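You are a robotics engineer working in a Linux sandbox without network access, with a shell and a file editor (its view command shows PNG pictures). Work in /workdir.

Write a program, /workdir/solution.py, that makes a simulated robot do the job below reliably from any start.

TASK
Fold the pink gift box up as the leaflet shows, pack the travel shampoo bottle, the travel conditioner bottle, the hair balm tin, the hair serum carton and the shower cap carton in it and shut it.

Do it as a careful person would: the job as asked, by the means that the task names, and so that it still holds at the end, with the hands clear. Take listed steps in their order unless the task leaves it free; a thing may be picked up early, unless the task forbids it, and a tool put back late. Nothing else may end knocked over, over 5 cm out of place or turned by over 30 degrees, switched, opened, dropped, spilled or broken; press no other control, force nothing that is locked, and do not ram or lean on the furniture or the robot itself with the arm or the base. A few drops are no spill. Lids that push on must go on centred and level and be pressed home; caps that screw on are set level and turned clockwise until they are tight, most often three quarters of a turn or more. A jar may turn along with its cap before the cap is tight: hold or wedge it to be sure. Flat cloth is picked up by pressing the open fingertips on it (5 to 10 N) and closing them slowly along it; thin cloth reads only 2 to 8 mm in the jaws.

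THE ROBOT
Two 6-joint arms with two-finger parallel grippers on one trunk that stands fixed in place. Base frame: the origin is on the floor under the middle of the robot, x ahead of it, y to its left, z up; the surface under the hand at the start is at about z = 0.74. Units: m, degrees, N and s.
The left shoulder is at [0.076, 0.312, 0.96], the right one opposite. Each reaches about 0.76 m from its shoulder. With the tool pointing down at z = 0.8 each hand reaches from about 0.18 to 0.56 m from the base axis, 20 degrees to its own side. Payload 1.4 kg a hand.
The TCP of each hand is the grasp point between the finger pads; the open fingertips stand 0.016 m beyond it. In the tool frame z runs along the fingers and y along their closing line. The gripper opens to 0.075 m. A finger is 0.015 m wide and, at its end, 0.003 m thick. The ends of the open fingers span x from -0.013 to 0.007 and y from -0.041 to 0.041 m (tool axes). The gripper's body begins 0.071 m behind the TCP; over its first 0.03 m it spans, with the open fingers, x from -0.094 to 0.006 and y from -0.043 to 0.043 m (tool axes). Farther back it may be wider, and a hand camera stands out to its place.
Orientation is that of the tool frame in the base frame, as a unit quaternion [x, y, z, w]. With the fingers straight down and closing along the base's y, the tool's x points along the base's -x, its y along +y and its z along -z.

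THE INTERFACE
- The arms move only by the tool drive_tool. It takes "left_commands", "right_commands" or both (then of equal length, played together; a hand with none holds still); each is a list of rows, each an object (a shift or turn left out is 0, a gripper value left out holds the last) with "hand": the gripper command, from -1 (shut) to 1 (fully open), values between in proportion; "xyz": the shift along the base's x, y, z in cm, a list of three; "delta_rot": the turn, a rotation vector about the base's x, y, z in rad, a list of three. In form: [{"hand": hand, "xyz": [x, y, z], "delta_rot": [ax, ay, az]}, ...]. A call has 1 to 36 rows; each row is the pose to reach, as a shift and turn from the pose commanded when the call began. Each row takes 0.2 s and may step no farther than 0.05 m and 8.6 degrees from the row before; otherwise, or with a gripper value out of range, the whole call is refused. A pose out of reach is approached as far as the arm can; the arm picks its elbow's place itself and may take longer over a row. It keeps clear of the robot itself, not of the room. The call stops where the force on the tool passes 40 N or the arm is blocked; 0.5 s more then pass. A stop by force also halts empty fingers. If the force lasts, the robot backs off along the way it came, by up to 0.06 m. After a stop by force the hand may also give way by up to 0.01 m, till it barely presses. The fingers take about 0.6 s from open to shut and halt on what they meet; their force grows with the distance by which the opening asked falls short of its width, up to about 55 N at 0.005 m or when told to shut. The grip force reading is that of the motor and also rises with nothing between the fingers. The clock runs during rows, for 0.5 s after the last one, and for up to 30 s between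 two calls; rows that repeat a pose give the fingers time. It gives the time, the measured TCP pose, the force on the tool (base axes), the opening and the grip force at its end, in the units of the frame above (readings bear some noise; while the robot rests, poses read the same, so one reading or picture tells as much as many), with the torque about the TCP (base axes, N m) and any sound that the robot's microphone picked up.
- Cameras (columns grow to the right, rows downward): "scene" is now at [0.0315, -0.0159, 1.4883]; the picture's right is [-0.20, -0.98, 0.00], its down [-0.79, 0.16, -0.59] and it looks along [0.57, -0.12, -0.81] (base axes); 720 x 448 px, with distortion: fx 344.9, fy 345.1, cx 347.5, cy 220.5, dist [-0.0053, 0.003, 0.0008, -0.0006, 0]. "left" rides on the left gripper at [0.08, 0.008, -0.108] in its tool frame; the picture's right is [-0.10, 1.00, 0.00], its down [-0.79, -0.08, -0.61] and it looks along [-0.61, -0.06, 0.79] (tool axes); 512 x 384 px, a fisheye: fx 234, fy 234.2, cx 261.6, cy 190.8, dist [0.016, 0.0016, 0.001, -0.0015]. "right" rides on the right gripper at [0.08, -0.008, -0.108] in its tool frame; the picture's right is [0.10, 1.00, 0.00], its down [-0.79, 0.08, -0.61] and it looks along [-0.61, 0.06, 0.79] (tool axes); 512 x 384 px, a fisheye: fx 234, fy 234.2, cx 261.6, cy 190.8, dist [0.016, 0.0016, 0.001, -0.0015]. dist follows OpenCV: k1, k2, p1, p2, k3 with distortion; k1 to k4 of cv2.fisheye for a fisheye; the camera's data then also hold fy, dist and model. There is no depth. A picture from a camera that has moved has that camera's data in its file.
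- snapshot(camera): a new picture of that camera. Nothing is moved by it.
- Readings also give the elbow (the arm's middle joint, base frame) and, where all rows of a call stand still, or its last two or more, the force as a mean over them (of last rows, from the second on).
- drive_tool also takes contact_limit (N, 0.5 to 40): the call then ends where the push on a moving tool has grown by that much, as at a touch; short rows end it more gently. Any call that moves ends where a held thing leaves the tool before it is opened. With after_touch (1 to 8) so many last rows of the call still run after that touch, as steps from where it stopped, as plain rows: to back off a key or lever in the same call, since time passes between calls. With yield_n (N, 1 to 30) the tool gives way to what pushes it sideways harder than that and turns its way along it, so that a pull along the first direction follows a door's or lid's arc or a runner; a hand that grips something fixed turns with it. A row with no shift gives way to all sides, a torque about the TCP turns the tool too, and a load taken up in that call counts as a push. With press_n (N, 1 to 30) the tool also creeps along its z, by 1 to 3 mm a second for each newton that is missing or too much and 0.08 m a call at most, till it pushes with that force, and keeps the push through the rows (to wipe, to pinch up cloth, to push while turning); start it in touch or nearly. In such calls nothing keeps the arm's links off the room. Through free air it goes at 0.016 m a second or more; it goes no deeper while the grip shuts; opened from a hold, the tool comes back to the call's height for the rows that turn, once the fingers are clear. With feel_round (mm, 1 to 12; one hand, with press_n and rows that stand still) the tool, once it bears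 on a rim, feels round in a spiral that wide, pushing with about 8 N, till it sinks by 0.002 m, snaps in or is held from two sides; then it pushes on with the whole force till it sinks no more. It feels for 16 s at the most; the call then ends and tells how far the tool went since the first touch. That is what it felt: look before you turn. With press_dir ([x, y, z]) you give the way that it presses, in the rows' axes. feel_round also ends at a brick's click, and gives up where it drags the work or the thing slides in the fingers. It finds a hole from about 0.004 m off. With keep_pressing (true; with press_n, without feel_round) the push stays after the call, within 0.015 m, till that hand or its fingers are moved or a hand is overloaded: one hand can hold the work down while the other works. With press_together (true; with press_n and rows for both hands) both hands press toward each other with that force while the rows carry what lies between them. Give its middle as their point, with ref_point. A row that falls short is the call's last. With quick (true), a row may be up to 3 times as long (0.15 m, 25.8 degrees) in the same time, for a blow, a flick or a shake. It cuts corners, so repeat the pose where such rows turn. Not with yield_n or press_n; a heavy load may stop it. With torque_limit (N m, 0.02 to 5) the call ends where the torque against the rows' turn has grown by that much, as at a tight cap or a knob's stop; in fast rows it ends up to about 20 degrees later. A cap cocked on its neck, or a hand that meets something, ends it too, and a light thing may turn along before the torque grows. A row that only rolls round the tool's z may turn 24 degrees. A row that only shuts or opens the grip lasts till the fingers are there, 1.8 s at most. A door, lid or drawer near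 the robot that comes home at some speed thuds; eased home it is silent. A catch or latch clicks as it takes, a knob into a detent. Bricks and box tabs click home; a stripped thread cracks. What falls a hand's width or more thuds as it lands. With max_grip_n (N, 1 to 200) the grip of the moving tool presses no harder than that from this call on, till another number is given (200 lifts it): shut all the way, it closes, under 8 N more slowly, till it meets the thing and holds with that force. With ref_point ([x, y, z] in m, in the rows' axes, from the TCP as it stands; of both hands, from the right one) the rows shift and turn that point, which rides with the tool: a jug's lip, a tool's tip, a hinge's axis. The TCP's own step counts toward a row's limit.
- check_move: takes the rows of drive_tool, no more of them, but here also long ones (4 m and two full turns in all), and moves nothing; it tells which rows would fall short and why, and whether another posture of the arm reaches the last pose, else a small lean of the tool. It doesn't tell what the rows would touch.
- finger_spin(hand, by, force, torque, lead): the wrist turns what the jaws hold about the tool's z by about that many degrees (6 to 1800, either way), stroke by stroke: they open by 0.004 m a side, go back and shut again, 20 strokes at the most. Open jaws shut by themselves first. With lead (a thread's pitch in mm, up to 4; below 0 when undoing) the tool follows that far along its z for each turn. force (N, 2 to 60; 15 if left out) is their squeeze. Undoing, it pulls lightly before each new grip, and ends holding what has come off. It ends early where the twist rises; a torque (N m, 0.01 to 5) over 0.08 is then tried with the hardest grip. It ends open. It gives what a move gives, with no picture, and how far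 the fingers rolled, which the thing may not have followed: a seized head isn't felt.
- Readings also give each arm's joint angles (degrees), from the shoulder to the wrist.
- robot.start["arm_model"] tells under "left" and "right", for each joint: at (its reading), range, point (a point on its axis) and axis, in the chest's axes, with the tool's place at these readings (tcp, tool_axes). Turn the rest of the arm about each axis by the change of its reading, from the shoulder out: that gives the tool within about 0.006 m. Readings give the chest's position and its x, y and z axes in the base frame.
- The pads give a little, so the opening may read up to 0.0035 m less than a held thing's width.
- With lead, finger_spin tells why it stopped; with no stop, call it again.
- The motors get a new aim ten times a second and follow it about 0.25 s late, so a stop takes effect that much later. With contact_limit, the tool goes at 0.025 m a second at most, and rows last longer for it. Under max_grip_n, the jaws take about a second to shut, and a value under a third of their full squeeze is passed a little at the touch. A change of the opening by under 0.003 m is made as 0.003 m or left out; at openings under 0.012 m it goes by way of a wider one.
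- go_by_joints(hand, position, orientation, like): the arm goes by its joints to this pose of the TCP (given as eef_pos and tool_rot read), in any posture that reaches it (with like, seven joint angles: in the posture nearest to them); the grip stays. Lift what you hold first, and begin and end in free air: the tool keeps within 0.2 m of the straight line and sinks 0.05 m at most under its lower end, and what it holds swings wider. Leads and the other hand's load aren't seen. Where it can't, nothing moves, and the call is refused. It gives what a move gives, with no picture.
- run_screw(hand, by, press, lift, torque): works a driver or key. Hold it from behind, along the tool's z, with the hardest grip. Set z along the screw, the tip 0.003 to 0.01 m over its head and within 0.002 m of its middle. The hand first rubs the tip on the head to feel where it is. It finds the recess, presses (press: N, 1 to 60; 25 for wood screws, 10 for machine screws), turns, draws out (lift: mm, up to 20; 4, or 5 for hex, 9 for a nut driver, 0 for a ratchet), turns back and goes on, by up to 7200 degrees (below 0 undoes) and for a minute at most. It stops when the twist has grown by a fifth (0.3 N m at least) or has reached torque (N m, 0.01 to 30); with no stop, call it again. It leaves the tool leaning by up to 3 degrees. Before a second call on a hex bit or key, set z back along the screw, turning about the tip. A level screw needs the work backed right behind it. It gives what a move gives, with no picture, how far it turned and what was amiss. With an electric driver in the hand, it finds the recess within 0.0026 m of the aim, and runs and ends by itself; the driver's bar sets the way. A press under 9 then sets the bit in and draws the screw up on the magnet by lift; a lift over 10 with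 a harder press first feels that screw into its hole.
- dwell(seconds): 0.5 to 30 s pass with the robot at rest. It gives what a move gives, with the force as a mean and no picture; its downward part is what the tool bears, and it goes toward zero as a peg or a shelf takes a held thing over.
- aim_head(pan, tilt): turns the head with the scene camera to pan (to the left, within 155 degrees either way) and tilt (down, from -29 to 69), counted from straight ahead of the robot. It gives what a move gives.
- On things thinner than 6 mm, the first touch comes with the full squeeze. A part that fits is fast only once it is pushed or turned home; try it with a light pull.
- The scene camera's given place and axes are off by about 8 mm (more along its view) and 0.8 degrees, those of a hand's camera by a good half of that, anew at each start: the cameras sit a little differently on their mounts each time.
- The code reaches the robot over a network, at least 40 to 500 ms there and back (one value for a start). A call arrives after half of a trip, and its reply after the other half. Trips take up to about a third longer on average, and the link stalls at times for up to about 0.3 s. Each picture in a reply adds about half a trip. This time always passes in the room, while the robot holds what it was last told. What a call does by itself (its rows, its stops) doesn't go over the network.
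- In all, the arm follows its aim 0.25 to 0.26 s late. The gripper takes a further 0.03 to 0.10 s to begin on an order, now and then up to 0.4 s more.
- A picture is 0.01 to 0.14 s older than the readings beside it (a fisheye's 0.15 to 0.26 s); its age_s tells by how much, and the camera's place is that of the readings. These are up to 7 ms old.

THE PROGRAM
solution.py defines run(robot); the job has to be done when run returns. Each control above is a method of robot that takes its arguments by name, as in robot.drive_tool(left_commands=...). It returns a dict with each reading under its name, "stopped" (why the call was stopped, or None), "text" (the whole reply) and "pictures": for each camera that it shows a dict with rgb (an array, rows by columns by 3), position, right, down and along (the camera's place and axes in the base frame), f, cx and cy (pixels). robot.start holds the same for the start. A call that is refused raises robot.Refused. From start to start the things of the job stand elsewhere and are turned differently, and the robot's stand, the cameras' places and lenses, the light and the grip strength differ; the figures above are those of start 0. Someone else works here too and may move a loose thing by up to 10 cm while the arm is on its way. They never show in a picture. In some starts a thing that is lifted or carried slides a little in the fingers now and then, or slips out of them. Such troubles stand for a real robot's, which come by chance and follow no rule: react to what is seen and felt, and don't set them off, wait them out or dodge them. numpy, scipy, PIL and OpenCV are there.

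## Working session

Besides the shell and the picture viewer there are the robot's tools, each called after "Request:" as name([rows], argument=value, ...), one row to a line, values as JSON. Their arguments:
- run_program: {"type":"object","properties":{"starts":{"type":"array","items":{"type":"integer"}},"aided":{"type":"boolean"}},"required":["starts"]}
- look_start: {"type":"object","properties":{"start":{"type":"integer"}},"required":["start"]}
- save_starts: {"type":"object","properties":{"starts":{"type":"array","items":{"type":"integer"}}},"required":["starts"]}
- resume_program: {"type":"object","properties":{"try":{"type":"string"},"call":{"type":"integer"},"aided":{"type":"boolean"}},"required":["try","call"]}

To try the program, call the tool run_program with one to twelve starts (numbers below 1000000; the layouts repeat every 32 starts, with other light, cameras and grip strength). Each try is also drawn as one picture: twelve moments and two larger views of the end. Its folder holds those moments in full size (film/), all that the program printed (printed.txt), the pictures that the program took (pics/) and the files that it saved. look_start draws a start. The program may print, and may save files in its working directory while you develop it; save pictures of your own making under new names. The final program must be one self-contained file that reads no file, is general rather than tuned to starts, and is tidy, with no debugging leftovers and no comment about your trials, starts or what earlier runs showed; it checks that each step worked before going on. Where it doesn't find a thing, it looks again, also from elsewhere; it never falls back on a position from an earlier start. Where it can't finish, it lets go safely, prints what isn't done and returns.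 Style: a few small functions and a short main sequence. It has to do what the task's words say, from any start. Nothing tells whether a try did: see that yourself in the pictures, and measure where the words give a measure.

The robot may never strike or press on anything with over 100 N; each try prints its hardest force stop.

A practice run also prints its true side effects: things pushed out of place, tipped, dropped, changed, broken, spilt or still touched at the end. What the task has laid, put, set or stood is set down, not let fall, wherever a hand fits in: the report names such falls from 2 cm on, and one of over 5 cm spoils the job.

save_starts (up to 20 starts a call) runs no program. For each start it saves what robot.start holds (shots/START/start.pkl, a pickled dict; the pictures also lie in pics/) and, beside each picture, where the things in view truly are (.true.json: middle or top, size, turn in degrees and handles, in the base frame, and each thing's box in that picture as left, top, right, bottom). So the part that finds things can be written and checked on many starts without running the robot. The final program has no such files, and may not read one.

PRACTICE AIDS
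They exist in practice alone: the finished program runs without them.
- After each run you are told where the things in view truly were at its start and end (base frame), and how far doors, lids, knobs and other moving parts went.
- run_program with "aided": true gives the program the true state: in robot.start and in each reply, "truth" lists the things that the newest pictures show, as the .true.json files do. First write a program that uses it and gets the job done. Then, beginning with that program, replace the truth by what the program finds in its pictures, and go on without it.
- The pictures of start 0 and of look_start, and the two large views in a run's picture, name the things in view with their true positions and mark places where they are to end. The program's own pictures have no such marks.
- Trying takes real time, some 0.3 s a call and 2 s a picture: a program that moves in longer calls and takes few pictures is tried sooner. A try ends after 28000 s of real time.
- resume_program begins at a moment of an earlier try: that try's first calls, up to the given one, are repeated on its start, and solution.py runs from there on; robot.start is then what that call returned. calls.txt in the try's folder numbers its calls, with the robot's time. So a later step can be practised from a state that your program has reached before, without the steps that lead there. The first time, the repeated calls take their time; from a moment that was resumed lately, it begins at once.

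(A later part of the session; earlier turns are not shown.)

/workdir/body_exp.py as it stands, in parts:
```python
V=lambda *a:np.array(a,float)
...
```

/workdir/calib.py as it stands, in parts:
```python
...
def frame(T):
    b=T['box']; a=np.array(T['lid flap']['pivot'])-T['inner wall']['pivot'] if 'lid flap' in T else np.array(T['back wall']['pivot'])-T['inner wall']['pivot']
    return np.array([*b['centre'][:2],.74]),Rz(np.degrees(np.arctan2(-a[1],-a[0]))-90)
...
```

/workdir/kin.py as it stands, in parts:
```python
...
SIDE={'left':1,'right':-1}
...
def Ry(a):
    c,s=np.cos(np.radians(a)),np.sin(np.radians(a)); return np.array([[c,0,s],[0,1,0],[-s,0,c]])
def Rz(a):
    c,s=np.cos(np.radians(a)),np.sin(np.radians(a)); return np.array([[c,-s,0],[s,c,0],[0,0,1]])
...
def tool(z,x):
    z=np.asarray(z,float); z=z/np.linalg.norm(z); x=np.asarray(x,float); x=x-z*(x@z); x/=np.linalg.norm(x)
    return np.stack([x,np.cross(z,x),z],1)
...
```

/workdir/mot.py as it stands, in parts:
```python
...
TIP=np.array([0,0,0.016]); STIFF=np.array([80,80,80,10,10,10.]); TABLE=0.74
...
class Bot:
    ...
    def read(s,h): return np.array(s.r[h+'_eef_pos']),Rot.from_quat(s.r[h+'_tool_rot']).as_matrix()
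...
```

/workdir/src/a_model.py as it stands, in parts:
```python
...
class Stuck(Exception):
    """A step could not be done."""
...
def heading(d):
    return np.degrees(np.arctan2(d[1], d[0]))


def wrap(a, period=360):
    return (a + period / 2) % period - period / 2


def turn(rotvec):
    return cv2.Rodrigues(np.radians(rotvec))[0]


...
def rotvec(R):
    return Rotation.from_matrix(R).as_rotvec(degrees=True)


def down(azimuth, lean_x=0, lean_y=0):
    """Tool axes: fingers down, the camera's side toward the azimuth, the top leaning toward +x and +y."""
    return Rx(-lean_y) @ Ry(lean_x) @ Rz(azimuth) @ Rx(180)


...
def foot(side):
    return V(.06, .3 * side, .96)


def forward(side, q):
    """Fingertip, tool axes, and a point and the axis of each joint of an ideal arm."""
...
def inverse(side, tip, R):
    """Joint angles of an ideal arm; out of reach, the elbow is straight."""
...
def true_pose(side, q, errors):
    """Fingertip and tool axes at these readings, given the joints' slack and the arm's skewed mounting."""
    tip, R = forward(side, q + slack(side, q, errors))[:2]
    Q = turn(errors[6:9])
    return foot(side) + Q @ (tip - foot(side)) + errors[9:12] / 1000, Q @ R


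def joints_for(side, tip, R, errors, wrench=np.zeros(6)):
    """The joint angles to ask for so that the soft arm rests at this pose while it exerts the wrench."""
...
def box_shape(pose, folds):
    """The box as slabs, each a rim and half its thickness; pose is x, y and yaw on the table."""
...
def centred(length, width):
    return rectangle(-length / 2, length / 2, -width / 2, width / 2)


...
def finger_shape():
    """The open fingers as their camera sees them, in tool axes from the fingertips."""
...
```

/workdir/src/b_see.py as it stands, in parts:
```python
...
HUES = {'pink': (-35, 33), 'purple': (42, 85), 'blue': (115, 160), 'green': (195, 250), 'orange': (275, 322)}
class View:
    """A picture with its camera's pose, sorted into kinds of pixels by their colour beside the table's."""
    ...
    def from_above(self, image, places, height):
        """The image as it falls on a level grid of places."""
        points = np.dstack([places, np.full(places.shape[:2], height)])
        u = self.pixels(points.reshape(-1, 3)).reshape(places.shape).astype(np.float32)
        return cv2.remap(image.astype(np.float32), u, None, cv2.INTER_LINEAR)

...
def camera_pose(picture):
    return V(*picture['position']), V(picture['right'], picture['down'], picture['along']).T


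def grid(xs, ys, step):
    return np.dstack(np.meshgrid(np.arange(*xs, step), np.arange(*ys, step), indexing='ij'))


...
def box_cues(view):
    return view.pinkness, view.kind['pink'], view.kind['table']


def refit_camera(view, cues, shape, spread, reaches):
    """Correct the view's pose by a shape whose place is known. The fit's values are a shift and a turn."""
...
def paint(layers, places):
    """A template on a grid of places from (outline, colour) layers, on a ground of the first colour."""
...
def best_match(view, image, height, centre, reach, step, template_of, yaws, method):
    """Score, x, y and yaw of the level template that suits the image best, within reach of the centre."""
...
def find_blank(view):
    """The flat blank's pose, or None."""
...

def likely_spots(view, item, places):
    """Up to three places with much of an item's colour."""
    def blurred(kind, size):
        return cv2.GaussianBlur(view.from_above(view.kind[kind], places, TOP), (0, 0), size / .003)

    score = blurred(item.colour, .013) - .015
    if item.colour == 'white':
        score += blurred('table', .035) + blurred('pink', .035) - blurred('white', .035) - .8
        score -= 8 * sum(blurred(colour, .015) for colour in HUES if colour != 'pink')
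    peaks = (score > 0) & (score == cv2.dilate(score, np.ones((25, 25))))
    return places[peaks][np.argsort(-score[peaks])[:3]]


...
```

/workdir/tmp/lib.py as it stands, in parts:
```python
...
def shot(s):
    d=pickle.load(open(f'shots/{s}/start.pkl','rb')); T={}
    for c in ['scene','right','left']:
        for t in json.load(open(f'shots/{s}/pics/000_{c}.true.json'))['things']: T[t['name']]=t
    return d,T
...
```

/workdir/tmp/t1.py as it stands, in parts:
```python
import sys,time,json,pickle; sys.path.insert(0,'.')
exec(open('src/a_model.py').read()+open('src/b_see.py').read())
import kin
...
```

```bash
cd /workdir; python3 - <<'E'
s=open('src/b_see.py').read()
i=s.index("def likely_spots(")
s=s[:i]+'''def likely_spots(view, item, places, top):
    """Up to three places with much of an item's colour."""
    def blurred(kind, size):
        return cv2.GaussianBlur(view.from_above(view.kind[kind], places, top), (0, 0), size / .003)

    score = blurred(item.colour, .013) - .015
    if item.colour == 'white':
        score += blurred('table', .035) + blurred('pink', .035) - blurred('white', .035) - .6
        score -= 8 * sum(blurred(colour, .012) for colour in HUES if colour != 'pink')
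    peaks = (score > 0) & (score == cv2.dilate(score, np.ones((25, 25))))
    return places[peaks][np.argsort(-score[peaks])[:3]]


def match_item(view, item, spot, top):
    """Score, x, y and yaw of an item near this spot, its top at this height."""
    own = grid(*[(-size / 2 - .009, size / 2 + .01) for size in (item.length, item.width)], .0015)
    sides = (view.place[:2] - spot) / (view.place[2] - top + .02) * (.008 if item.colour == 'white' else .02)
    contrast = V((2, -2, 0), (0, -2, 2), (1 / 3, 1 / 3, 1 / 3)).T

    def template(Q):
        layers = [(V(*item.body) + k * sides @ Q, tuple(.7 * V(*item.paint))) for k in (1, .5)]
        layers += [(item.body, item.paint)] + [(corners, (120, 127, 143)) for corners in item.labels]
        return np.float32(cv2.GaussianBlur(paint([(None, (82, 82, 82))] + layers, own), (0, 0), 1) @ contrast), own

    image, best = np.float32(view.rgb @ contrast), (0, *spot, 0)
    for reach, turns in ((.04, np.arange(0, 360, 12)), (.008, np.arange(-10, 11, 2))):
        best = best_match(view, image, top, V(*best[1:3]), reach, .0015, template, best[3] + turns,
                          cv2.TM_CCOEFF_NORMED)
    return best


def find_items(view, centre=(.5, .1), reach=.42, top=TOP):
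    """The x, y and yaw of each item that is seen within reach of the centre."""
    places = centre + grid((-reach, reach), (-reach, reach), .003)
    matches = [(match_item(view, item, spot, top), name) for name, item in ITEMS.items()
               for spot in likely_spots(view, item, places, top)]
    found = {}
    for (score, *pose), name in sorted(matches, reverse=True):
        if (score > (.76 if ITEMS[name].colour == 'white' else .62) and name not in found
                and all(norm(other[:2] - pose[:2]) > .03 for other in found.values())):
            found[name] = V(*pose)
    return found


'''
open('src/b_see.py','w').write(s)
E
cat > src/c_rig.py <<'E'
# ---------------------------------------------------------------- moving

Waypoint = namedtuple('Waypoint', 'tip axes grip force torque')
WORLD = V(0, 0, 0)                              # a frame on the table, like the box's: x, y and yaw
PARK = {hand: V(.26, .5 * side, .21) for hand, side in SIDE.items()}


def at(tip=None, axes=None, grip=None, force=NONE, torque=NONE):
    """A waypoint: fingertip, tool axes, opening, and what the hand exerts there. None keeps the last."""
    return Waypoint(tip, axes, grip, V(*force), V(*torque))


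def shifted(waypoint, by, **changes):
    return waypoint._replace(tip=waypoint.tip + by, **changes)


def placed(frame):
    return V(*frame[:2], TABLE), Rz(frame[2])


class Arm:
    """One arm: its calibration, the pose that it aims at, and the pose that it was told for that."""

    def __init__(self, hand):
        self.side, self.errors, self.sightings = SIDE[hand], np.zeros(22), []
        self.aim = self.told = None

    def command(self, tip, R, wrench):
        q = joints_for(self.side, tip, R, self.errors, wrench)
        return forward(self.side, np.clip(q, LIMITS[:, 0] + (1, 1, 6, 1, 1, 1), LIMITS[:, 1] - 1))[:2]

    def reaches(self, tip, R):
        q = joints_for(self.side, tip, R, self.errors)
        return np.all((q > LIMITS[:, 0] + (8, 8, 24, 6, 8, 8)) & (q < LIMITS[:, 1] - 6))

    def between(self, a, b, t):
        """The aim at the share t of the way from a to b; wide turns go the way the joints do."""
        swing = rotvec(b[1] @ a[1].T)
        qa, qb = [joints_for(self.side, *end[:2], self.errors) for end in (a, b)]
        R = turn(t * swing) @ a[1] if abs(qb - qa).max() < 70 else true_pose(
            self.side, qa + t * (qb - qa), self.errors)[1]
        return a[0] + t * (b[0] - a[0]), R, a[2] + t * (b[2] - a[2])

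    def camera(self, q, errors=None):
        """The hand camera's place and axes at these joint readings; without any, on the tool."""
        errors = self.errors if errors is None else errors
        tip, R = (NONE, np.eye(3)) if q is None else true_pose(self.side, q, errors)
        axes = Rz(self.side * 5.6) @ Ry(-37.7) @ Rz(90)
        return tip + R @ (V(.0798, .0079 * self.side, -.1238) + errors[16:19] / 1000), R @ turn(errors[19:]) @ axes


class Rig:
    """The robot, with what is known of its arms, its scene camera and the box."""

    def __init__(self, robot):
        self.robot, self.reply, self.clicks = robot, dict(robot.start), 0
        self.arms = {hand: Arm(hand) for hand in SIDE}
        self.box, self.folds, self.scene = WORLD, {}, None
        self.stay()

    def call(self, control, **arguments):
        reply = getattr(self.robot, control)(**arguments)
        self.reply.update(reply)
        self.clicks += sum(line.count('click') for line in reply['text'].split('\n') if 'heard' in line)
        return reply

    def reading(self, hand):
        R = Rotation.from_quat(self.reply[hand + '_tool_rot']).as_matrix()
        return self.reply[hand + '_eef_pos'] + R @ TIP, R

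    def stay(self):
        """Take the poses at which the hands stand for their aims."""
        for hand, arm in self.arms.items():
            arm.told = self.reading(hand)
            arm.aim = (*true_pose(arm.side, inverse(arm.side, *arm.told), arm.errors), np.zeros(6))

    def pose(self, hand, frame=None):
        """Where the fingertips are, and the tool's axes, in a frame (the box's if none is given)."""
        origin, Q = placed(self.box if frame is None else frame)
        tip, R = true_pose(SIDE[hand], inverse(SIDE[hand], *self.reading(hand)), self.arms[hand].errors)
        return Q.T @ (tip - origin), Q.T @ R

    def lag(self, hand):
        """How far the fingertips are from their aim, in the box's axes."""
        origin, Q = placed(self.box)
        return self.pose(hand)[0] - Q.T @ (self.arms[hand].aim[0] - origin)

    def opening(self, hand):
        return self.reply[hand + '_opening']

    def move(self, frame=None, step=.04, swing=8, hold=0, max_grip_n=None, **paths):
        """Take one or both hands through their waypoints. False if they were stopped on the way."""
        origin, Q = placed(self.box if frame is None else frame)
        legs, aims = [], {hand: self.arms[hand].aim for hand in paths}
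        for i in range(max(map(len, paths.values()))):
            points = {hand: path[min(i, len(path) - 1)] for hand, path in paths.items()}
            aims = {hand: (aims[hand][0] if w.tip is None else origin + Q @ w.tip,
                           aims[hand][1] if w.axes is None else Q @ w.axes,
                           np.r_[Q @ w.force, Q @ w.torque]) for hand, w in points.items()}
            legs.append((aims, {hand: w.grip for hand, w in points.items()}))
        for _ in range(4):
            rows = [(i, row, grips) for i, (aims, grips) in enumerate(legs) for row in self.rows(aims, step, swing)]
            stopped = self.play(rows + rows[-1:] * hold, {'max_grip_n': max_grip_n} if max_grip_n else {})
            if stopped is None:
                return True
            held = {hand: self.arms[hand].aim for hand in SIDE if self.arms[hand].aim[2].any()}
            self.stay()
            if max_grip_n or 'left the tool' not in (self.reply['stopped'] or ''):
                break
            legs = [({**held, **aims}, grips) for aims, grips in legs[stopped:]]
        return False

    def rows(self, aims, step, swing):
        """The poses to tell the arms on the way to new aims, in steps that they accept."""
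        arms = {hand: self.arms[hand] for hand in aims}
        count = max(max(norm(aims[h][0] - arm.aim[0]) / step, norm(rotvec(aims[h][1] @ arm.aim[1].T)) / swing,
                        norm(arm.command(*aims[h])[0] - arm.command(*arm.aim)[0]) / step / 2)
                    for h, arm in arms.items())
        count = max(1, int(np.ceil(count - 1e-6)))
        way = {h: [arm.command(*arm.between(arm.aim, aims[h], t)) for t in np.linspace(0, 1, count + 1)[1:]]
               for h, arm in arms.items()}
        for hand, arm in arms.items():
            arm.aim = aims[hand]
        return [dict(zip(way, poses)) for poses in zip(*way.values())]

    def play(self, rows, options):
        """Send the rows. Gives the number of the leg in which a call was stopped, else None."""
        sent = [(0, {hand: self.arms[hand].told for hand in rows[0][1]}, {})]
        for leg, poses, grips in rows:
            last = sent[-1][1]
            turns = {h: rotvec(R @ last[h][1].T) for h, (_, R) in poses.items()}
            parts = 1 + int(max(max(norm(poses[h][0] - last[h][0]) / .046, norm(turns[h]) / 8.4) for h in poses))
            sent += [(leg, {h: (last[h][0] + t * (poses[h][0] - last[h][0]), turn(t * turns[h]) @ last[h][1])
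                            for h in poses}, grips) for t in np.linspace(0, 1, parts + 1)[1:]]
        for batch in (sent[i:i + 36] for i in range(1, len(sent), 36)):
            commands = {hand + '_commands': [self.row(hand, *poses[hand], grips.get(hand)) for _, poses, grips in batch]
                        for hand in batch[0][1]}
            reply = self.call('drive_tool', **commands, **options)
            if reply['stopped'] or 'short' in reply['text']:
                row = re.search(r'row (\d+)', reply['stopped'] or '')
                return batch[min(int(row[1]), len(batch)) - 1 if row else -1][0]
            for hand, pose in batch[-1][1].items():
                self.arms[hand].told = pose
        return None

    def row(self, hand, tip, R, grip):
        tip0, R0 = self.arms[hand].told
        row = {'xyz': list(100 * (tip - tip0 - (R - R0) @ TIP)), 'delta_rot': list(np.radians(rotvec(R @ R0.T)))}
        return row if grip is None else {**row, 'hand': float(np.clip(2 * grip / OPEN - 1, -1, 1))}

    def set_grip(self, hand, opening, force=None):
        """Open or shut a hand in place."""
        wrench = placed(self.box)[1].T @ self.arms[hand].aim[2].reshape(2, 3).T
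        self.move(**{hand: [at(None, None, opening, *wrench.T)]}, hold=1, max_grip_n=force)

    def settle(self, hand):
        """In free air, tell a hand its pose outright, which clears any offset that a stop has left."""
        arm = self.arms[hand]
        tip, R = arm.command(*arm.aim)
        try:
            self.call('go_by_joints', hand=hand, position=list(tip - R @ TIP),
                      orientation=list(Rotation.from_matrix(R).as_quat()))
            arm.told = tip, R
        except self.robot.Refused:
            self.stay()

    def leaning(self, hand, tip, axes):
        """These tool axes, leant toward the arm's foot as little as lets it reach the tip (table frame)."""
        inward = foot(SIDE[hand]) - tip
        tilts = [turn(np.cross(Z, inward) / norm(inward[:2]) * lean) @ axes for lean in range(0, 61, 4)]
        return next((R for R in tilts if self.arms[hand].reaches(tip + TABLE * Z, R)), tilts[-1])

    def travel(self, hand, tip, axes, grip=OPEN, clear=.1, hold=0):
        """Go to a pose in the table's frame, at least this high on the way."""
        here, R = self.pose(hand, WORLD)
        way = [at(V(*here[:2], clear), self.leaning(hand, V(*here[:2], clear), R))] * int(here[2] < clear - .02)
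        if tip[2] < clear - .02:
            way.append(at(V(*tip[:2], clear), self.leaning(hand, V(*tip[:2], clear), axes), grip))
        return self.move(WORLD, hold=hold, **{hand: way + [at(tip, axes, grip)]})

    def park(self, hand):
        """Take a hand out of the way and out of the scene camera's view of the table."""
        if norm(self.pose(hand, WORLD)[0] - PARK[hand]) > .03:
            self.travel(hand, PARK[hand], down(180 + 30 * SIDE[hand]))
            self.settle(hand)

    def readings_of(self, hand, picture):
        """The joint readings at which a hand's picture was taken."""
        (place, axes), (offset, mount) = camera_pose(picture), self.arms[hand].camera(None, np.zeros(22))
        R = Rotation.from_matrix(axes @ mount.T).as_matrix()
        return inverse(SIDE[hand], place - R @ offset, R)

    def view(self, camera='scene'):
        picture = self.call('snapshot', camera=camera)['pictures'][camera]
        if camera == 'scene':
            return View(picture, self.scene)
        return View(picture, self.arms[camera].camera(self.readings_of(camera, picture)))


# ---------------------------------------------------------------- calibrating the arms on the flat blank

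LIKELY = np.r_[np.zeros(14), .8, 1, np.zeros(6)]
DOUBT = np.r_[[2.2] * 6, 1, 1, .1, [10] * 3, .2, .3, .5, 1, [4] * 3, [.5] * 3]


def weight(fit, lever, play):
    """Whitening for a camera pose: the fit's own doubt, plus play (m, degrees) at a lever's end."""
    G = np.block([[np.eye(3), np.cross(np.eye(3), lever).T * np.radians(1)], [np.zeros((3, 3)), np.eye(3)]])
    doubt = 4 * np.linalg.inv(fit.information + np.diag(np.repeat((100, .01), 3)))
    return np.linalg.inv(np.linalg.cholesky(doubt + G @ np.diag(np.repeat(play, 3) ** 2) @ G.T))


def solve_errors(arm):
    """The arm's errors that agree best with all that its camera has seen."""
    def misfit(x):
        parts = [x]
        for q, place, axes, W in arm.sightings:
            p, R = arm.camera(q, LIKELY + x * DOUBT)
            r = W @ np.r_[p - place, rotvec(R @ axes.T)]
            parts.append(r / (1 + r @ r / 30) ** .4)
        return np.concatenate(parts)

    arm.errors = LIKELY + DOUBT * least_squares(misfit, (arm.errors - LIKELY) / DOUBT, max_nfev=8).x


def sight(rig, hand, play):
    """Learn from one picture of the blank, and at first of the fingers too. True if the blank was made out."""
    arm, view = rig.arms[hand], rig.view(hand)
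    q = rig.readings_of(hand, view.lens)
    fit = refit_camera(view, box_cues(view), box_shape(rig.box, {}), (.02, 3), (40, 25, 12, 6, 3, 3))
    if fit.count > 60:
        arm.sightings.append((q, view.place, view.axes, weight(fit, view.place - rig.arms[hand].aim[0], play)))
    if len(arm.sightings) < 7:
        view.place, view.axes = arm.camera(None)
        cues = -view.light, view.kind['dark'], view.kind['bright']
        fingers = refit_camera(view, cues, finger_shape(), (.008, .25), (20, 12, 6, 3, 3))
        if fingers.count > 50:
            arm.sightings.append((None, view.place, view.axes, weight(fingers, view.place, (.0005, 1))))
    solve_errors(arm)
    arm.aim = (*true_pose(arm.side, inverse(arm.side, *arm.told), arm.errors), np.zeros(6))
    return fit.count > 60


def survey(rig):
    """Find the flat blank with both hands out of the way, and correct the scene camera's pose by it."""
    for _ in range(3):
        for hand in SIDE:
            rig.park(hand)
        view = rig.view()
        pose = find_blank(view)
        if pose is not None:
            refit_camera(view, box_cues(view), box_shape(pose, {}), (.008, .8), (4, 3, 2))
            rig.box, rig.scene = pose, (view.place, view.axes)
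            return view
    raise Stuck('the flat box is not in view')


def calibrate(rig, hand, poses, play):
    """Look at the blank from several poses; again if it was moved meanwhile or seldom made out."""
    arm = rig.arms[hand]
    for _ in range(3):
        before, box, seen = list(arm.sightings), rig.box, 0
        for tip, axes in poses(rig, hand):
            rig.travel(hand, tip, rig.leaning(hand, tip, axes), clear=.05, hold=1)
            seen += sight(rig, hand, play)
        survey(rig)
        if seen >= 3 and norm((rig.box - box) * (1, 1, .004)) < .005:
            return
        arm.sightings = before
    raise Stuck(f'the {hand} arm could not be calibrated')


def round_about(rig, hand):
    """High poses that look at the blank wherever it lies."""
    middle = rig.box[:2] + Rz(rig.box[2])[:2, :2] @ (0, -.07)
    if hand == 'left':
        spots = [(.3, .02, .16, 20), (.42, -.02, .12, -20), (.52, .04, .14, 0), (.48, .2, .16, 15), (.3, .22, .17, -10)]
    else:
        spots = [(*(np.minimum(middle, (.48, 1)) + d[:2]), *d[2:]) for d in (
            (-.12, -.03, .16, 0), (-.06, .12, .12, 10), (.02, .05, .14, 40), (-.04, -.12, .12, -10))]
    for x, y, z, aside in spots:
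        home = heading(foot(SIDE[hand])[:2] - (x, y))
        away = (x, y) - middle
        azimuth = home + np.clip(wrap(heading(away) + aside - home), -85, 85)
        yield V(max(x, .3), y, z), down(azimuth, *(away * 35))


def as_at_work(rig, hand):
    """Poses over the blank like those in which a hand will work on it."""
    origin, Q = placed(rig.box)
    for x, y, z, *posture in {
        'left': [(-.03, .06, .09, 180, -12, 0), (-.09, .07, .08, 235, 8, 18), (.05, .08, .1, 225, -27, 22),
                 (0, .16, .07, 180, 0, 22), (0, .08, .13, 140, -15, 10), (-.02, .17, .09, 100, 0, 15),
                 (-.11, .06, .07, 90, 0, 5)],
        'right': [(0, -.2, .08, 180, 0, 35), (-.02, -.3, .07, 180, 0, -35), (-.09, -.08, .08, 270, 0, -20),
                  (.08, -.12, .08, 270, 0, 0), (.08, -.02, .15, 290, -10, -25), (.03, -.08, .17, 180, -15, -35),
                  (-.08, -.11, .07, 125, 5, 0), (.06, -.05, .1, 90, 0, -20), (.1, -.05, .07, 90, 5, 0)]}[hand]:
        yield origin - TABLE * Z + Q @ (x, y, z), Q @ down(*posture)


E
cat > src/d_items.py <<'E'
# ---------------------------------------------------------------- handling the items (left hand)

GRASP_HIGH, CARRY_HIGH, ITEM_GRIP = .009, .078, 25
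FLAT_PLACE = V(.393, -.115, -4)                 # where both hands reach all round the blank


def corners_of(name, pose):
    item = ITEMS[name]
    return V(*centred(item.length, item.width)) @ Rz(pose[2])[:2, :2].T + pose[:2]


def in_the_way(name, pose):
    return any(x < .63 and y < .13 for x, y in corners_of(name, pose))


def distance(pose):
    return norm(pose[:2] - foot(1)[:2])


def look_for(rig, names):
    """Where these items lie: from the scene camera, and failing that from the hand's."""
    rig.park('left')
    found = find_items(rig.view())
    for x, y in ((.35, .28), (.5, .25), (.5, .05), (.33, .05)):
        if any(name not in found for name in names):
            tip = V(x, y, .17)
            rig.travel('left', tip, rig.leaning('left', tip, down(heading(foot(1) - tip))), hold=1)
            found = {**find_items(rig.view('left')), **found}
    return found


def free_spot(rig, name, margins=((.035, .05), (.02, .035))):
    """A clear place on the table for an item, out of the box's way and in easy reach."""
    rig.park('left')
    view, item, places = rig.view(), ITEMS[name], grid((.15, .65), (.05, .55), .004)
    table = cv2.medianBlur(np.uint8(view.from_above(view.kind['table'], places, TABLE + .01) > .5), 3)
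    x, y = places[..., 0], places[..., 1]
    for margin in margins:
        clear = cv2.erode(table, np.ones(np.int32((V(item.length, item.width) + margin) / .004)), borderValue=0)
        good = (clear > 0) & (x > .27) & (x < .52) & (y > .14 + item.width / 2) & (y < .38)
        if good.any():
            return V(*places[good][(y + x / 2)[good].argmin()], 0)
    raise Stuck(f'no room to lay the {name} aside')


def grasp_axes(rig, name, pose):
    """Tool axes that take an item across its width, or None if it lies too far off."""
    tip, home = V(*pose[:2], TABLE + GRASP_HIGH), heading(foot(1)[:2] - pose[:2])
    along = home + (0 if ITEMS[name].colour == 'white' else wrap(pose[2] - home, 180))
    for lean, azimuth in itertools.product((0, 8, 16), (along, along - np.sign(along - home) * 180)):
        R = Rz(azimuth) @ down(0, lean)
        if all(rig.arms['left'].reaches(tip + up * Z, R) for up in (0, CARRY_HIGH)):
            return R
    return None


def look_closer(rig, name, pose, axes):
    """Hover over an item and see where it lies now; None if it is gone."""
    rig.travel('left', V(*pose[:2], CARRY_HIGH), axes, hold=1, clear=CARRY_HIGH)
    return find_items(rig.view('left'), pose[:2], .14).get(name)


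def pull_in(rig, name, pose):
    """Slide an item that lies out of reach nearer, with the shut fingertips on its top."""
    goal = free_spot(rig, name)[:2]
    way = (goal - pose[:2]) / norm(goal - pose[:2])
    stops = [pose[:2] + way * d for d in np.arange(0, norm(goal - pose[:2]), .01)]
    goal = next((stop for stop in stops if distance(stop) < .46 and norm(stop - pose[:2]) > .04), goal)

    def on(spot, high, force=NONE):
        axes = rig.leaning('left', V(*spot, .06), down(heading(foot(1)[:2] - spot) - 85))
        return at(V(*spot, high), axes, 0, force)

    pose = look_closer(rig, name, pose, on(pose[:2], 0).axes)
    if pose is not None:
        rig.move(WORLD, left=[on(pose[:2], .05), on(pose[:2], .03), on(pose[:2], .02, -4 * Z)], step=.015)
        rig.move(WORLD, step=.02, left=[on(spot, .02, (*2 * way, -4)) for spot in np.linspace(pose[:2], goal, 4)])
        here = rig.pose('left', WORLD)[0][:2]
        rig.move(WORLD, left=[on(here, .02, -2 * Z), on(here, .03), on(here, CARRY_HIGH)], step=.02)


def holds(rig, name):
    return -.006 < rig.opening('left') - ITEMS[name].width < .004


def pick(rig, name, pose, floor=0):
    """Take an item and lift it. Gives how far the tool leans toward its camera, or None without the item."""
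    for _ in range(3):
        axes = grasp_axes(rig, name, pose)
        if axes is None:
            return pull_in(rig, name, pose)
        last, pose = pose, look_closer(rig, name, pose, axes)
        if pose is None:
            return None
        if norm(pose[:2] - last[:2]) < .025:
            break
    axes = grasp_axes(rig, name, pose) if grasp_axes(rig, name, pose) is not None else axes
    grip = min(ITEMS[name].width + .028, OPEN)
    rig.move(WORLD, left=[at(V(*pose[:2], high), axes, grip) for high in (.05, .03, floor + GRASP_HIGH)], step=.02)
    rig.set_grip('left', 0, ITEM_GRIP)
    if holds(rig, name) and rig.move(WORLD, left=[at(V(*pose[:2], CARRY_HIGH))], step=.025, max_grip_n=ITEM_GRIP):
        if holds(rig, name):
            return np.degrees(np.arcsin(axes[2, 0])) * -1
    let_go(rig, name)
    return None


def let_go(rig, name, margin=.02):
    rig.set_grip('left', max(ITEMS[name].width, rig.opening('left')) + margin, 200)
    here = rig.pose('left', WORLD)[0]
    rig.move(WORLD, left=[at(V(*here[:2], max(here[2], CARRY_HIGH)))], step=.025)


def put(rig, name, frame, lean, floor=0, margin=.02):
    """Set the held item down along the frame's x, at its origin. False if it was lost on the way."""
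    axes = down(180, -lean)
    for high, step in ((CARRY_HIGH, .035), (floor + GRASP_HIGH, .015)):
        carried = rig.move(frame, left=[at(high * Z, axes)], step=step, max_grip_n=ITEM_GRIP) and holds(rig, name)
        if not carried:
            break
    let_go(rig, name, margin)
    return carried


def make_room(rig):
    """Lay aside the items that lie where the box will be folded."""
    for _ in range(16):
        found = look_for(rig, ITEMS)
        names = [name for name in found if in_the_way(name, found[name])]
        if not names:
            return
        name = min(names, key=lambda name: distance(found[name]))
        spot = free_spot(rig, name)
        lean = pick(rig, name, found[name])
        if lean is not None:
            put(rig, name, spot, lean)
    raise Stuck('the items could not be laid aside')


def slide_blank(rig):
    """Slide the blank, under the right hand's open fingertips, to where it is folded."""
    spot, axes = V(0, -.06, 2 * HALF), down(180, -8)
    for _ in range(5):
        survey(rig)
        start, change = rig.box, FLAT_PLACE - rig.box
        if norm(change[:2]) < .009 and abs(change[2]) < 2.5:
            return
        origin, Q = placed(start)
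        rig.travel('right', origin + Q @ spot + (.012 - TABLE) * Z, Q @ axes, clear=.07)
        rig.move(right=[at(spot, force=-3 * Z), at(force=-9 * Z)], step=.006)
        frames = [placed(start + t * change) for t in np.linspace(0, 1, 6)]
        tips = [origin + Q @ spot - TABLE * Z for origin, Q in frames]
        pull = 3.6 * (tips[-1] - tips[0]) / (norm(tips[-1] - tips[0]) + .005) - 9 * Z
        rig.move(WORLD, step=.015, swing=4, hold=1, right=[
            at(tip, Q @ axes, None, pull, .1 * np.tanh(change[2] / 4) * Z) for tip, (_, Q) in zip(tips, frames)])
        here = rig.pose('right', WORLD)[0]
        rig.move(WORLD, right=[at(here, force=-4 * Z), at(here + .01 * Z), at(here + .06 * Z)], step=.02)
    raise Stuck('the flat box could not be slid into place')


E
cat > src/f_main.py <<'E'
# ---------------------------------------------------------------- the job

def get_ready(rig):
    rig.call('aim_head', pan=0, tilt=58)
    survey(rig)
    for hand in SIDE:
        calibrate(rig, hand, round_about, (.002, .4))


def lay_out(rig):
    slide_blank(rig)
    for hand in SIDE:
        calibrate(rig, hand, as_at_work, (.0008, .25))


STEPS = [('finding the box', get_ready), ('making room', make_room), ('laying the box out', lay_out)]


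def run(robot):
    rig = Rig(robot)
    for i, (_, step) in enumerate(STEPS):
        try:
            step(rig)
        except Stuck as trouble:
            print(f'Stopped: {trouble}. Not done:', ', '.join(name for name, _ in STEPS[i:]))
            break
E
cat > tmp/t4.py <<'E'
from lib import *
np.set_printoptions(precision=1)
for h in SIDE: print(np.round(Arm(h).camera(None)[1].T,4))
for s in range(32):
    d,T=shot(s); b=T['pink gift box']; tp=V(*b['centre'][:2],wrap(b['yaw']-180)); o=str(s)
    class R: start=d
    rig=Rig(R); rig.box=tp
    for h in SIDE:
        arm=rig.arms[h]; pic=d['pictures'][h]; q=rig.readings_of(h,pic); t0=time.time(); v=View(pic,arm.camera(q))
        f=refit_camera(v,box_cues(v),box_shape(tp,{}),(.02,3),(40,25,12,6,3,3)); v.place,v.axes=arm.camera(None)
        g=refit_camera(v,(-v.light,v.kind['dark'],v.kind['bright']),finger_shape(),(.008,.25),(20,12,6,3,3))
        o+=f" | {abs(q-np.delete(d[h+'_joint angles'],2)).max():.1f} n{f.count} {f.values*[1e3,1e3,1e3,1,1,1]} f{g.count} {g.values[:3]*1e3}"
    print(o,'%.1f'%(time.time()-t0))
E
python3 tmp/t4.py
```

```text
[[-0.1  1.   0. ]
 [-0.8 -0.1 -0.6]
 [-0.6 -0.1  0.8]]
[[ 0.1  1.   0. ]
 [-0.8  0.1 -0.6]
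 [-0.6  0.1  0.8]]
0 | 0.1 n200 [-7.1  6.7 -2.7  1.9  0.6 -1.7] f80 [-5.   2.3  7.5] | 0.1 n242 [-8.1 -0.7 -5.2  0.7 -1.8  0.2] f78 [-0.9 -4.1 -1.1] 0.3
1 | 0.1 n135 [-3.4 -1.8 -0.3 -3.   2.1  0.3] f81 [ 3.5 -3.2  4.2] | 0.1 n254 [-4.2  3.5 -6.6 -2.5 -2.2  0.3] f81 [-1.9 -1.8  0.1] 0.3
2 | 0.1 n248 [ 0.3 -4.6  0.4  0.4 -1.2  3. ] f83 [-2.1 -1.3  1.9] | 0.1 n220 [-21.1   2.6   1.9   3.4  -4.5  -2.4] f81 [ 7.2  0.2 -6.9] 0.3
3 | 0.2 n221 [ 2.7  8.9 14.6  1.8  5.6 -1.5] f80 [ 9.  -1.3 -2. ] | 0.2 n210 [ 3.3 -4.7 -4.7 -1.6  1.2 -1.2] f79 [-1.9 -1.7  3.3] 0.3
4 | 0.1 n107 [-14.7  12.1  -4.    1.   -2.6  -0.5] f81 [-3.4 -0.9  1.7] | 0.2 n225 [-3.8  0.3 -9.7 -0.1 -2.2 -0.4] f81 [-3.4 -0.8  6. ] 0.3
5 | 0.2 n222 [-14.6  -2.9  -9.4   1.2  -4.3  -1.5] f78 [ 1.5 -1.9  4.1] | 0.1 n244 [-13.9   5.2  -3.9   0.6  -2.9  -2.9] f80 [ 3.2 -6.1 -2. ] 0.3
6 | 0.1 n166 [-9.2 -2.9  4.   0.8 -0.5  5.8] f81 [ 1.9  4.3 -6.1] | 0.2 n230 [  5.2   8.9 -13.7  -1.3  -1.4  -2.3] f83 [-10.5   2.5   9.2] 0.2
7 | 0.2 n211 [-8.5 10.3  6.6  0.8 -2.6  1.6] f82 [ 0.3  3.1 -5.5] | 0.2 n220 [-12.5   4.8 -12.9   2.6  -5.9   0.1] f82 [-1.4  2.2  3.9] 0.3
8 | 0.2 n249 [-9.8  6.1  6.2 -2.3 -0.5  1.1] f81 [ 5.4 -0.1 -3. ] | 0.2 n210 [-3.  -6.7 -6.3 -0.2 -2.5  1.9] f81 [-3.9 -4.1  0.3] 0.2
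9 | 0.2 n160 [-6.7 -2.6  1.4  1.9 -0.1  2.2] f76 [ 2.9 -0.9  1.2] | 0.2 n241 [-2.7  2.4 -8.  -1.7 -2.5 -0.3] f80 [-3.4 -0.   2.6] 0.3
10 | 0.1 n131 [-12.6   8.2  -9.5   0.4  -3.6   0.7] f82 [-3.4  0.8  3. ] | 0.1 n241 [ 0.8 14.2 -7.8 -2.7 -0.7 -1.5] f82 [-3.4  8.1  3.7] 0.3
11 | 1.0 n197 [-6.8  8.  12.8  0.4  2.2  2. ] f83 [ 6.2  7.  -8. ] | 0.1 n215 [  1.6 -10.3   6.1  -0.6   0.8   1.6] f82 [ 0.4 -8.5 -6.9] 0.3
12 | 0.1 n203 [-4.2  5.2  0.2 -0.3 -2.1 -1.2] f80 [-1.   4.2  1.3] | 0.2 n229 [-6.   2.5  0.5 -0.8 -0.3 -0.1] f77 [ 3.8  2.8 -4.2] 0.3
13 | 0.1 n111 [ 1.4 -0.  -8.1 -1.   1.1  1.7] f82 [-2.6  2.8  7. ] | 0.1 n248 [  3.5   8.9 -16.2  -1.   -1.9  -1.3] f80 [-8.4  1.6 10.4] 0.3
14 | 0.1 n191 [-14.2  -1.4  -7.5  -1.2  -3.6  -2. ] f83 [ 0.3 -1.  -0.3] | 0.2 n224 [-2.8  5.3  4.5 -1.5  1.1 -1.6] f84 [ 4.1  1.5 -4.3] 0.3
15 | 0.1 n114 [-11.4  -2.1   4.3   0.1   0.5   1.7] f83 [ 2.7 -0.8 -2.4] | 0.2 n237 [-19.4   9.8  -4.5   1.9  -4.3  -3.9] f77 [ 2.8 -1.8 -6.6] 0.3
16 | 0.2 n37 [ 1.2  2.   3.7  1.1  1.3 -2.8] f80 [-6.5  1.2  0.9] | 0.1 n243 [-6.8  1.6 -6.3  0.2 -0.   1.2] f83 [3.6 0.3 1.8] 0.3
17 | 0.2 n228 [-14.2  -4.6   4.1  -0.6  -4.4   1.2] f82 [ 2.6 -0.4 -8.1] | 0.2 n248 [-15.4  -3.8   0.7   0.4  -0.7   0.5] f81 [ 8.9 -3.8 -5.3] 0.3
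18 | 0.2 n258 [ 8.2  4.7 -7.   0.1  1.1 -0.4] f78 [-4.4 -1.9 12.5] | 0.1 n39 [  8.9  -6.2 -11.9  -1.5   1.6   0.7] f82 [-2.9 -1.7  4.5] 0.3
19 | 0.2 n182 [11.7  9.2  3.4  1.1  5.1 -1.4] f82 [-7.7  2.2  7. ] | 0.1 n231 [ 6.  -0.9 -6.2  0.5  0.5 -3.2] f80 [-7.3 -1.   3.3] 0.3
20 | 0.3 n233 [-5.3 -5.3  6.3 -0.9  2.1  0.4] f80 [ 1.4 -2.9  0.4] | 0.2 n234 [ -4.1  -0.  -10.1  -2.3  -1.8   1.9] f79 [-1.3  2.3  2.2] 0.2
21 | 0.2 n184 [-3.1  1.5  1.7  0.1 -0.   0.8] f82 [-0.9  0.4 -2.2] | 0.2 n245 [-8.3 -3.8 -1.5  1.5  0.   3.1] f80 [ 3.3  3.2 -2.5] 0.2
22 | 0.2 n185 [-1.8 -2.6  1.  -0.2  1.   4.3] f82 [-2.   1.2 -2.4] | 0.3 n200 [ 0.7  1.6 -9.6 -1.4  0.8 -2.5] f82 [ 1.4 -2.5  5.9] 0.3
23 | 0.1 n195 [-12.   -3.7   7.5   1.1   1.5   3.8] f79 [ 6.8  3.4 -3.6] | 0.1 n245 [-6.4 -0.2 -6.1 -0.6 -0.9  2.3] f81 [2.5 3.3 0.4] 0.3
24 | 0.3 n197 [-5.4  4.8  4.6  2.4 -0.8 -1.6] f78 [6.7 1.5 0.7] | 0.2 n208 [-14.9  -3.2  -8.2   4.2  -4.3   1.6] f81 [-0.2 -6.9 -1.7] 0.2
25 | 0.3 n88 [-8.   8.6 -6.9 -1.4 -4.6  5.1] f80 [-0.7 -5.6 -2.4] | 0.2 n244 [-6.9 -7.4 -3.4  1.1 -2.5  2.3] f80 [-1.7 -3.8 -0.5] 0.2
26 | 0.3 n195 [ 0.7  2.8  4.9 -2.1  1.2  1.3] f82 [-0.8 -0.8 -0.1] | 0.1 n238 [-6.6 -6.6  8.8  1.2  1.5  0.9] f80 [ 5.  -0.5 -9.5] 0.2
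27 | 0.2 n162 [-4.3  7.3 -4.2 -0.3 -2.4  1.6] f80 [-4.5 -2.9  5.2] | 0.1 n211 [-0.1  1.3 -1.6 -2.   0.2 -0.8] f81 [-2.5  2.9  3.1] 0.2
28 | 0.2 n209 [-1.7  1.3 10.8 -0.1  1.3  0.2] f83 [ 3.8 -3.2 -6.9] | 0.2 n220 [  1.6   2.4 -12.2  -1.6  -1.5   3.1] f82 [-2.7 -0.4  6. ] 0.2
29 | 0.1 n140 [-5.9  1.8 10.4  0.3  2.6 -0.5] f80 [ 3.7  2.2 -4. ] | 0.1 n211 [  7.9   4.7 -10.4   0.    2.1  -4.7] f79 [-6.8  0.3 11.1] 0.2
30 | 0.3 n203 [-1.9 -6.1 -4.6  0.9 -1.1  3.7] f82 [-4.8 -1.1  3.5] | 0.2 n237 [ 5.7 -8.3 -3.2 -0.   3.6  3.5] f79 [-1.1  1.6  4.8] 0.2
31 | 0.2 n99 [-10.   13.4 -11.1   2.4  -3.1   1.8] f80 [-5.9  2.3  9.4] | 0.2 n241 [ -4.6  -3.4 -11.8  -0.8  -2.1   1. ] f81 [-1.5 -5.   4.6] 0.2
```

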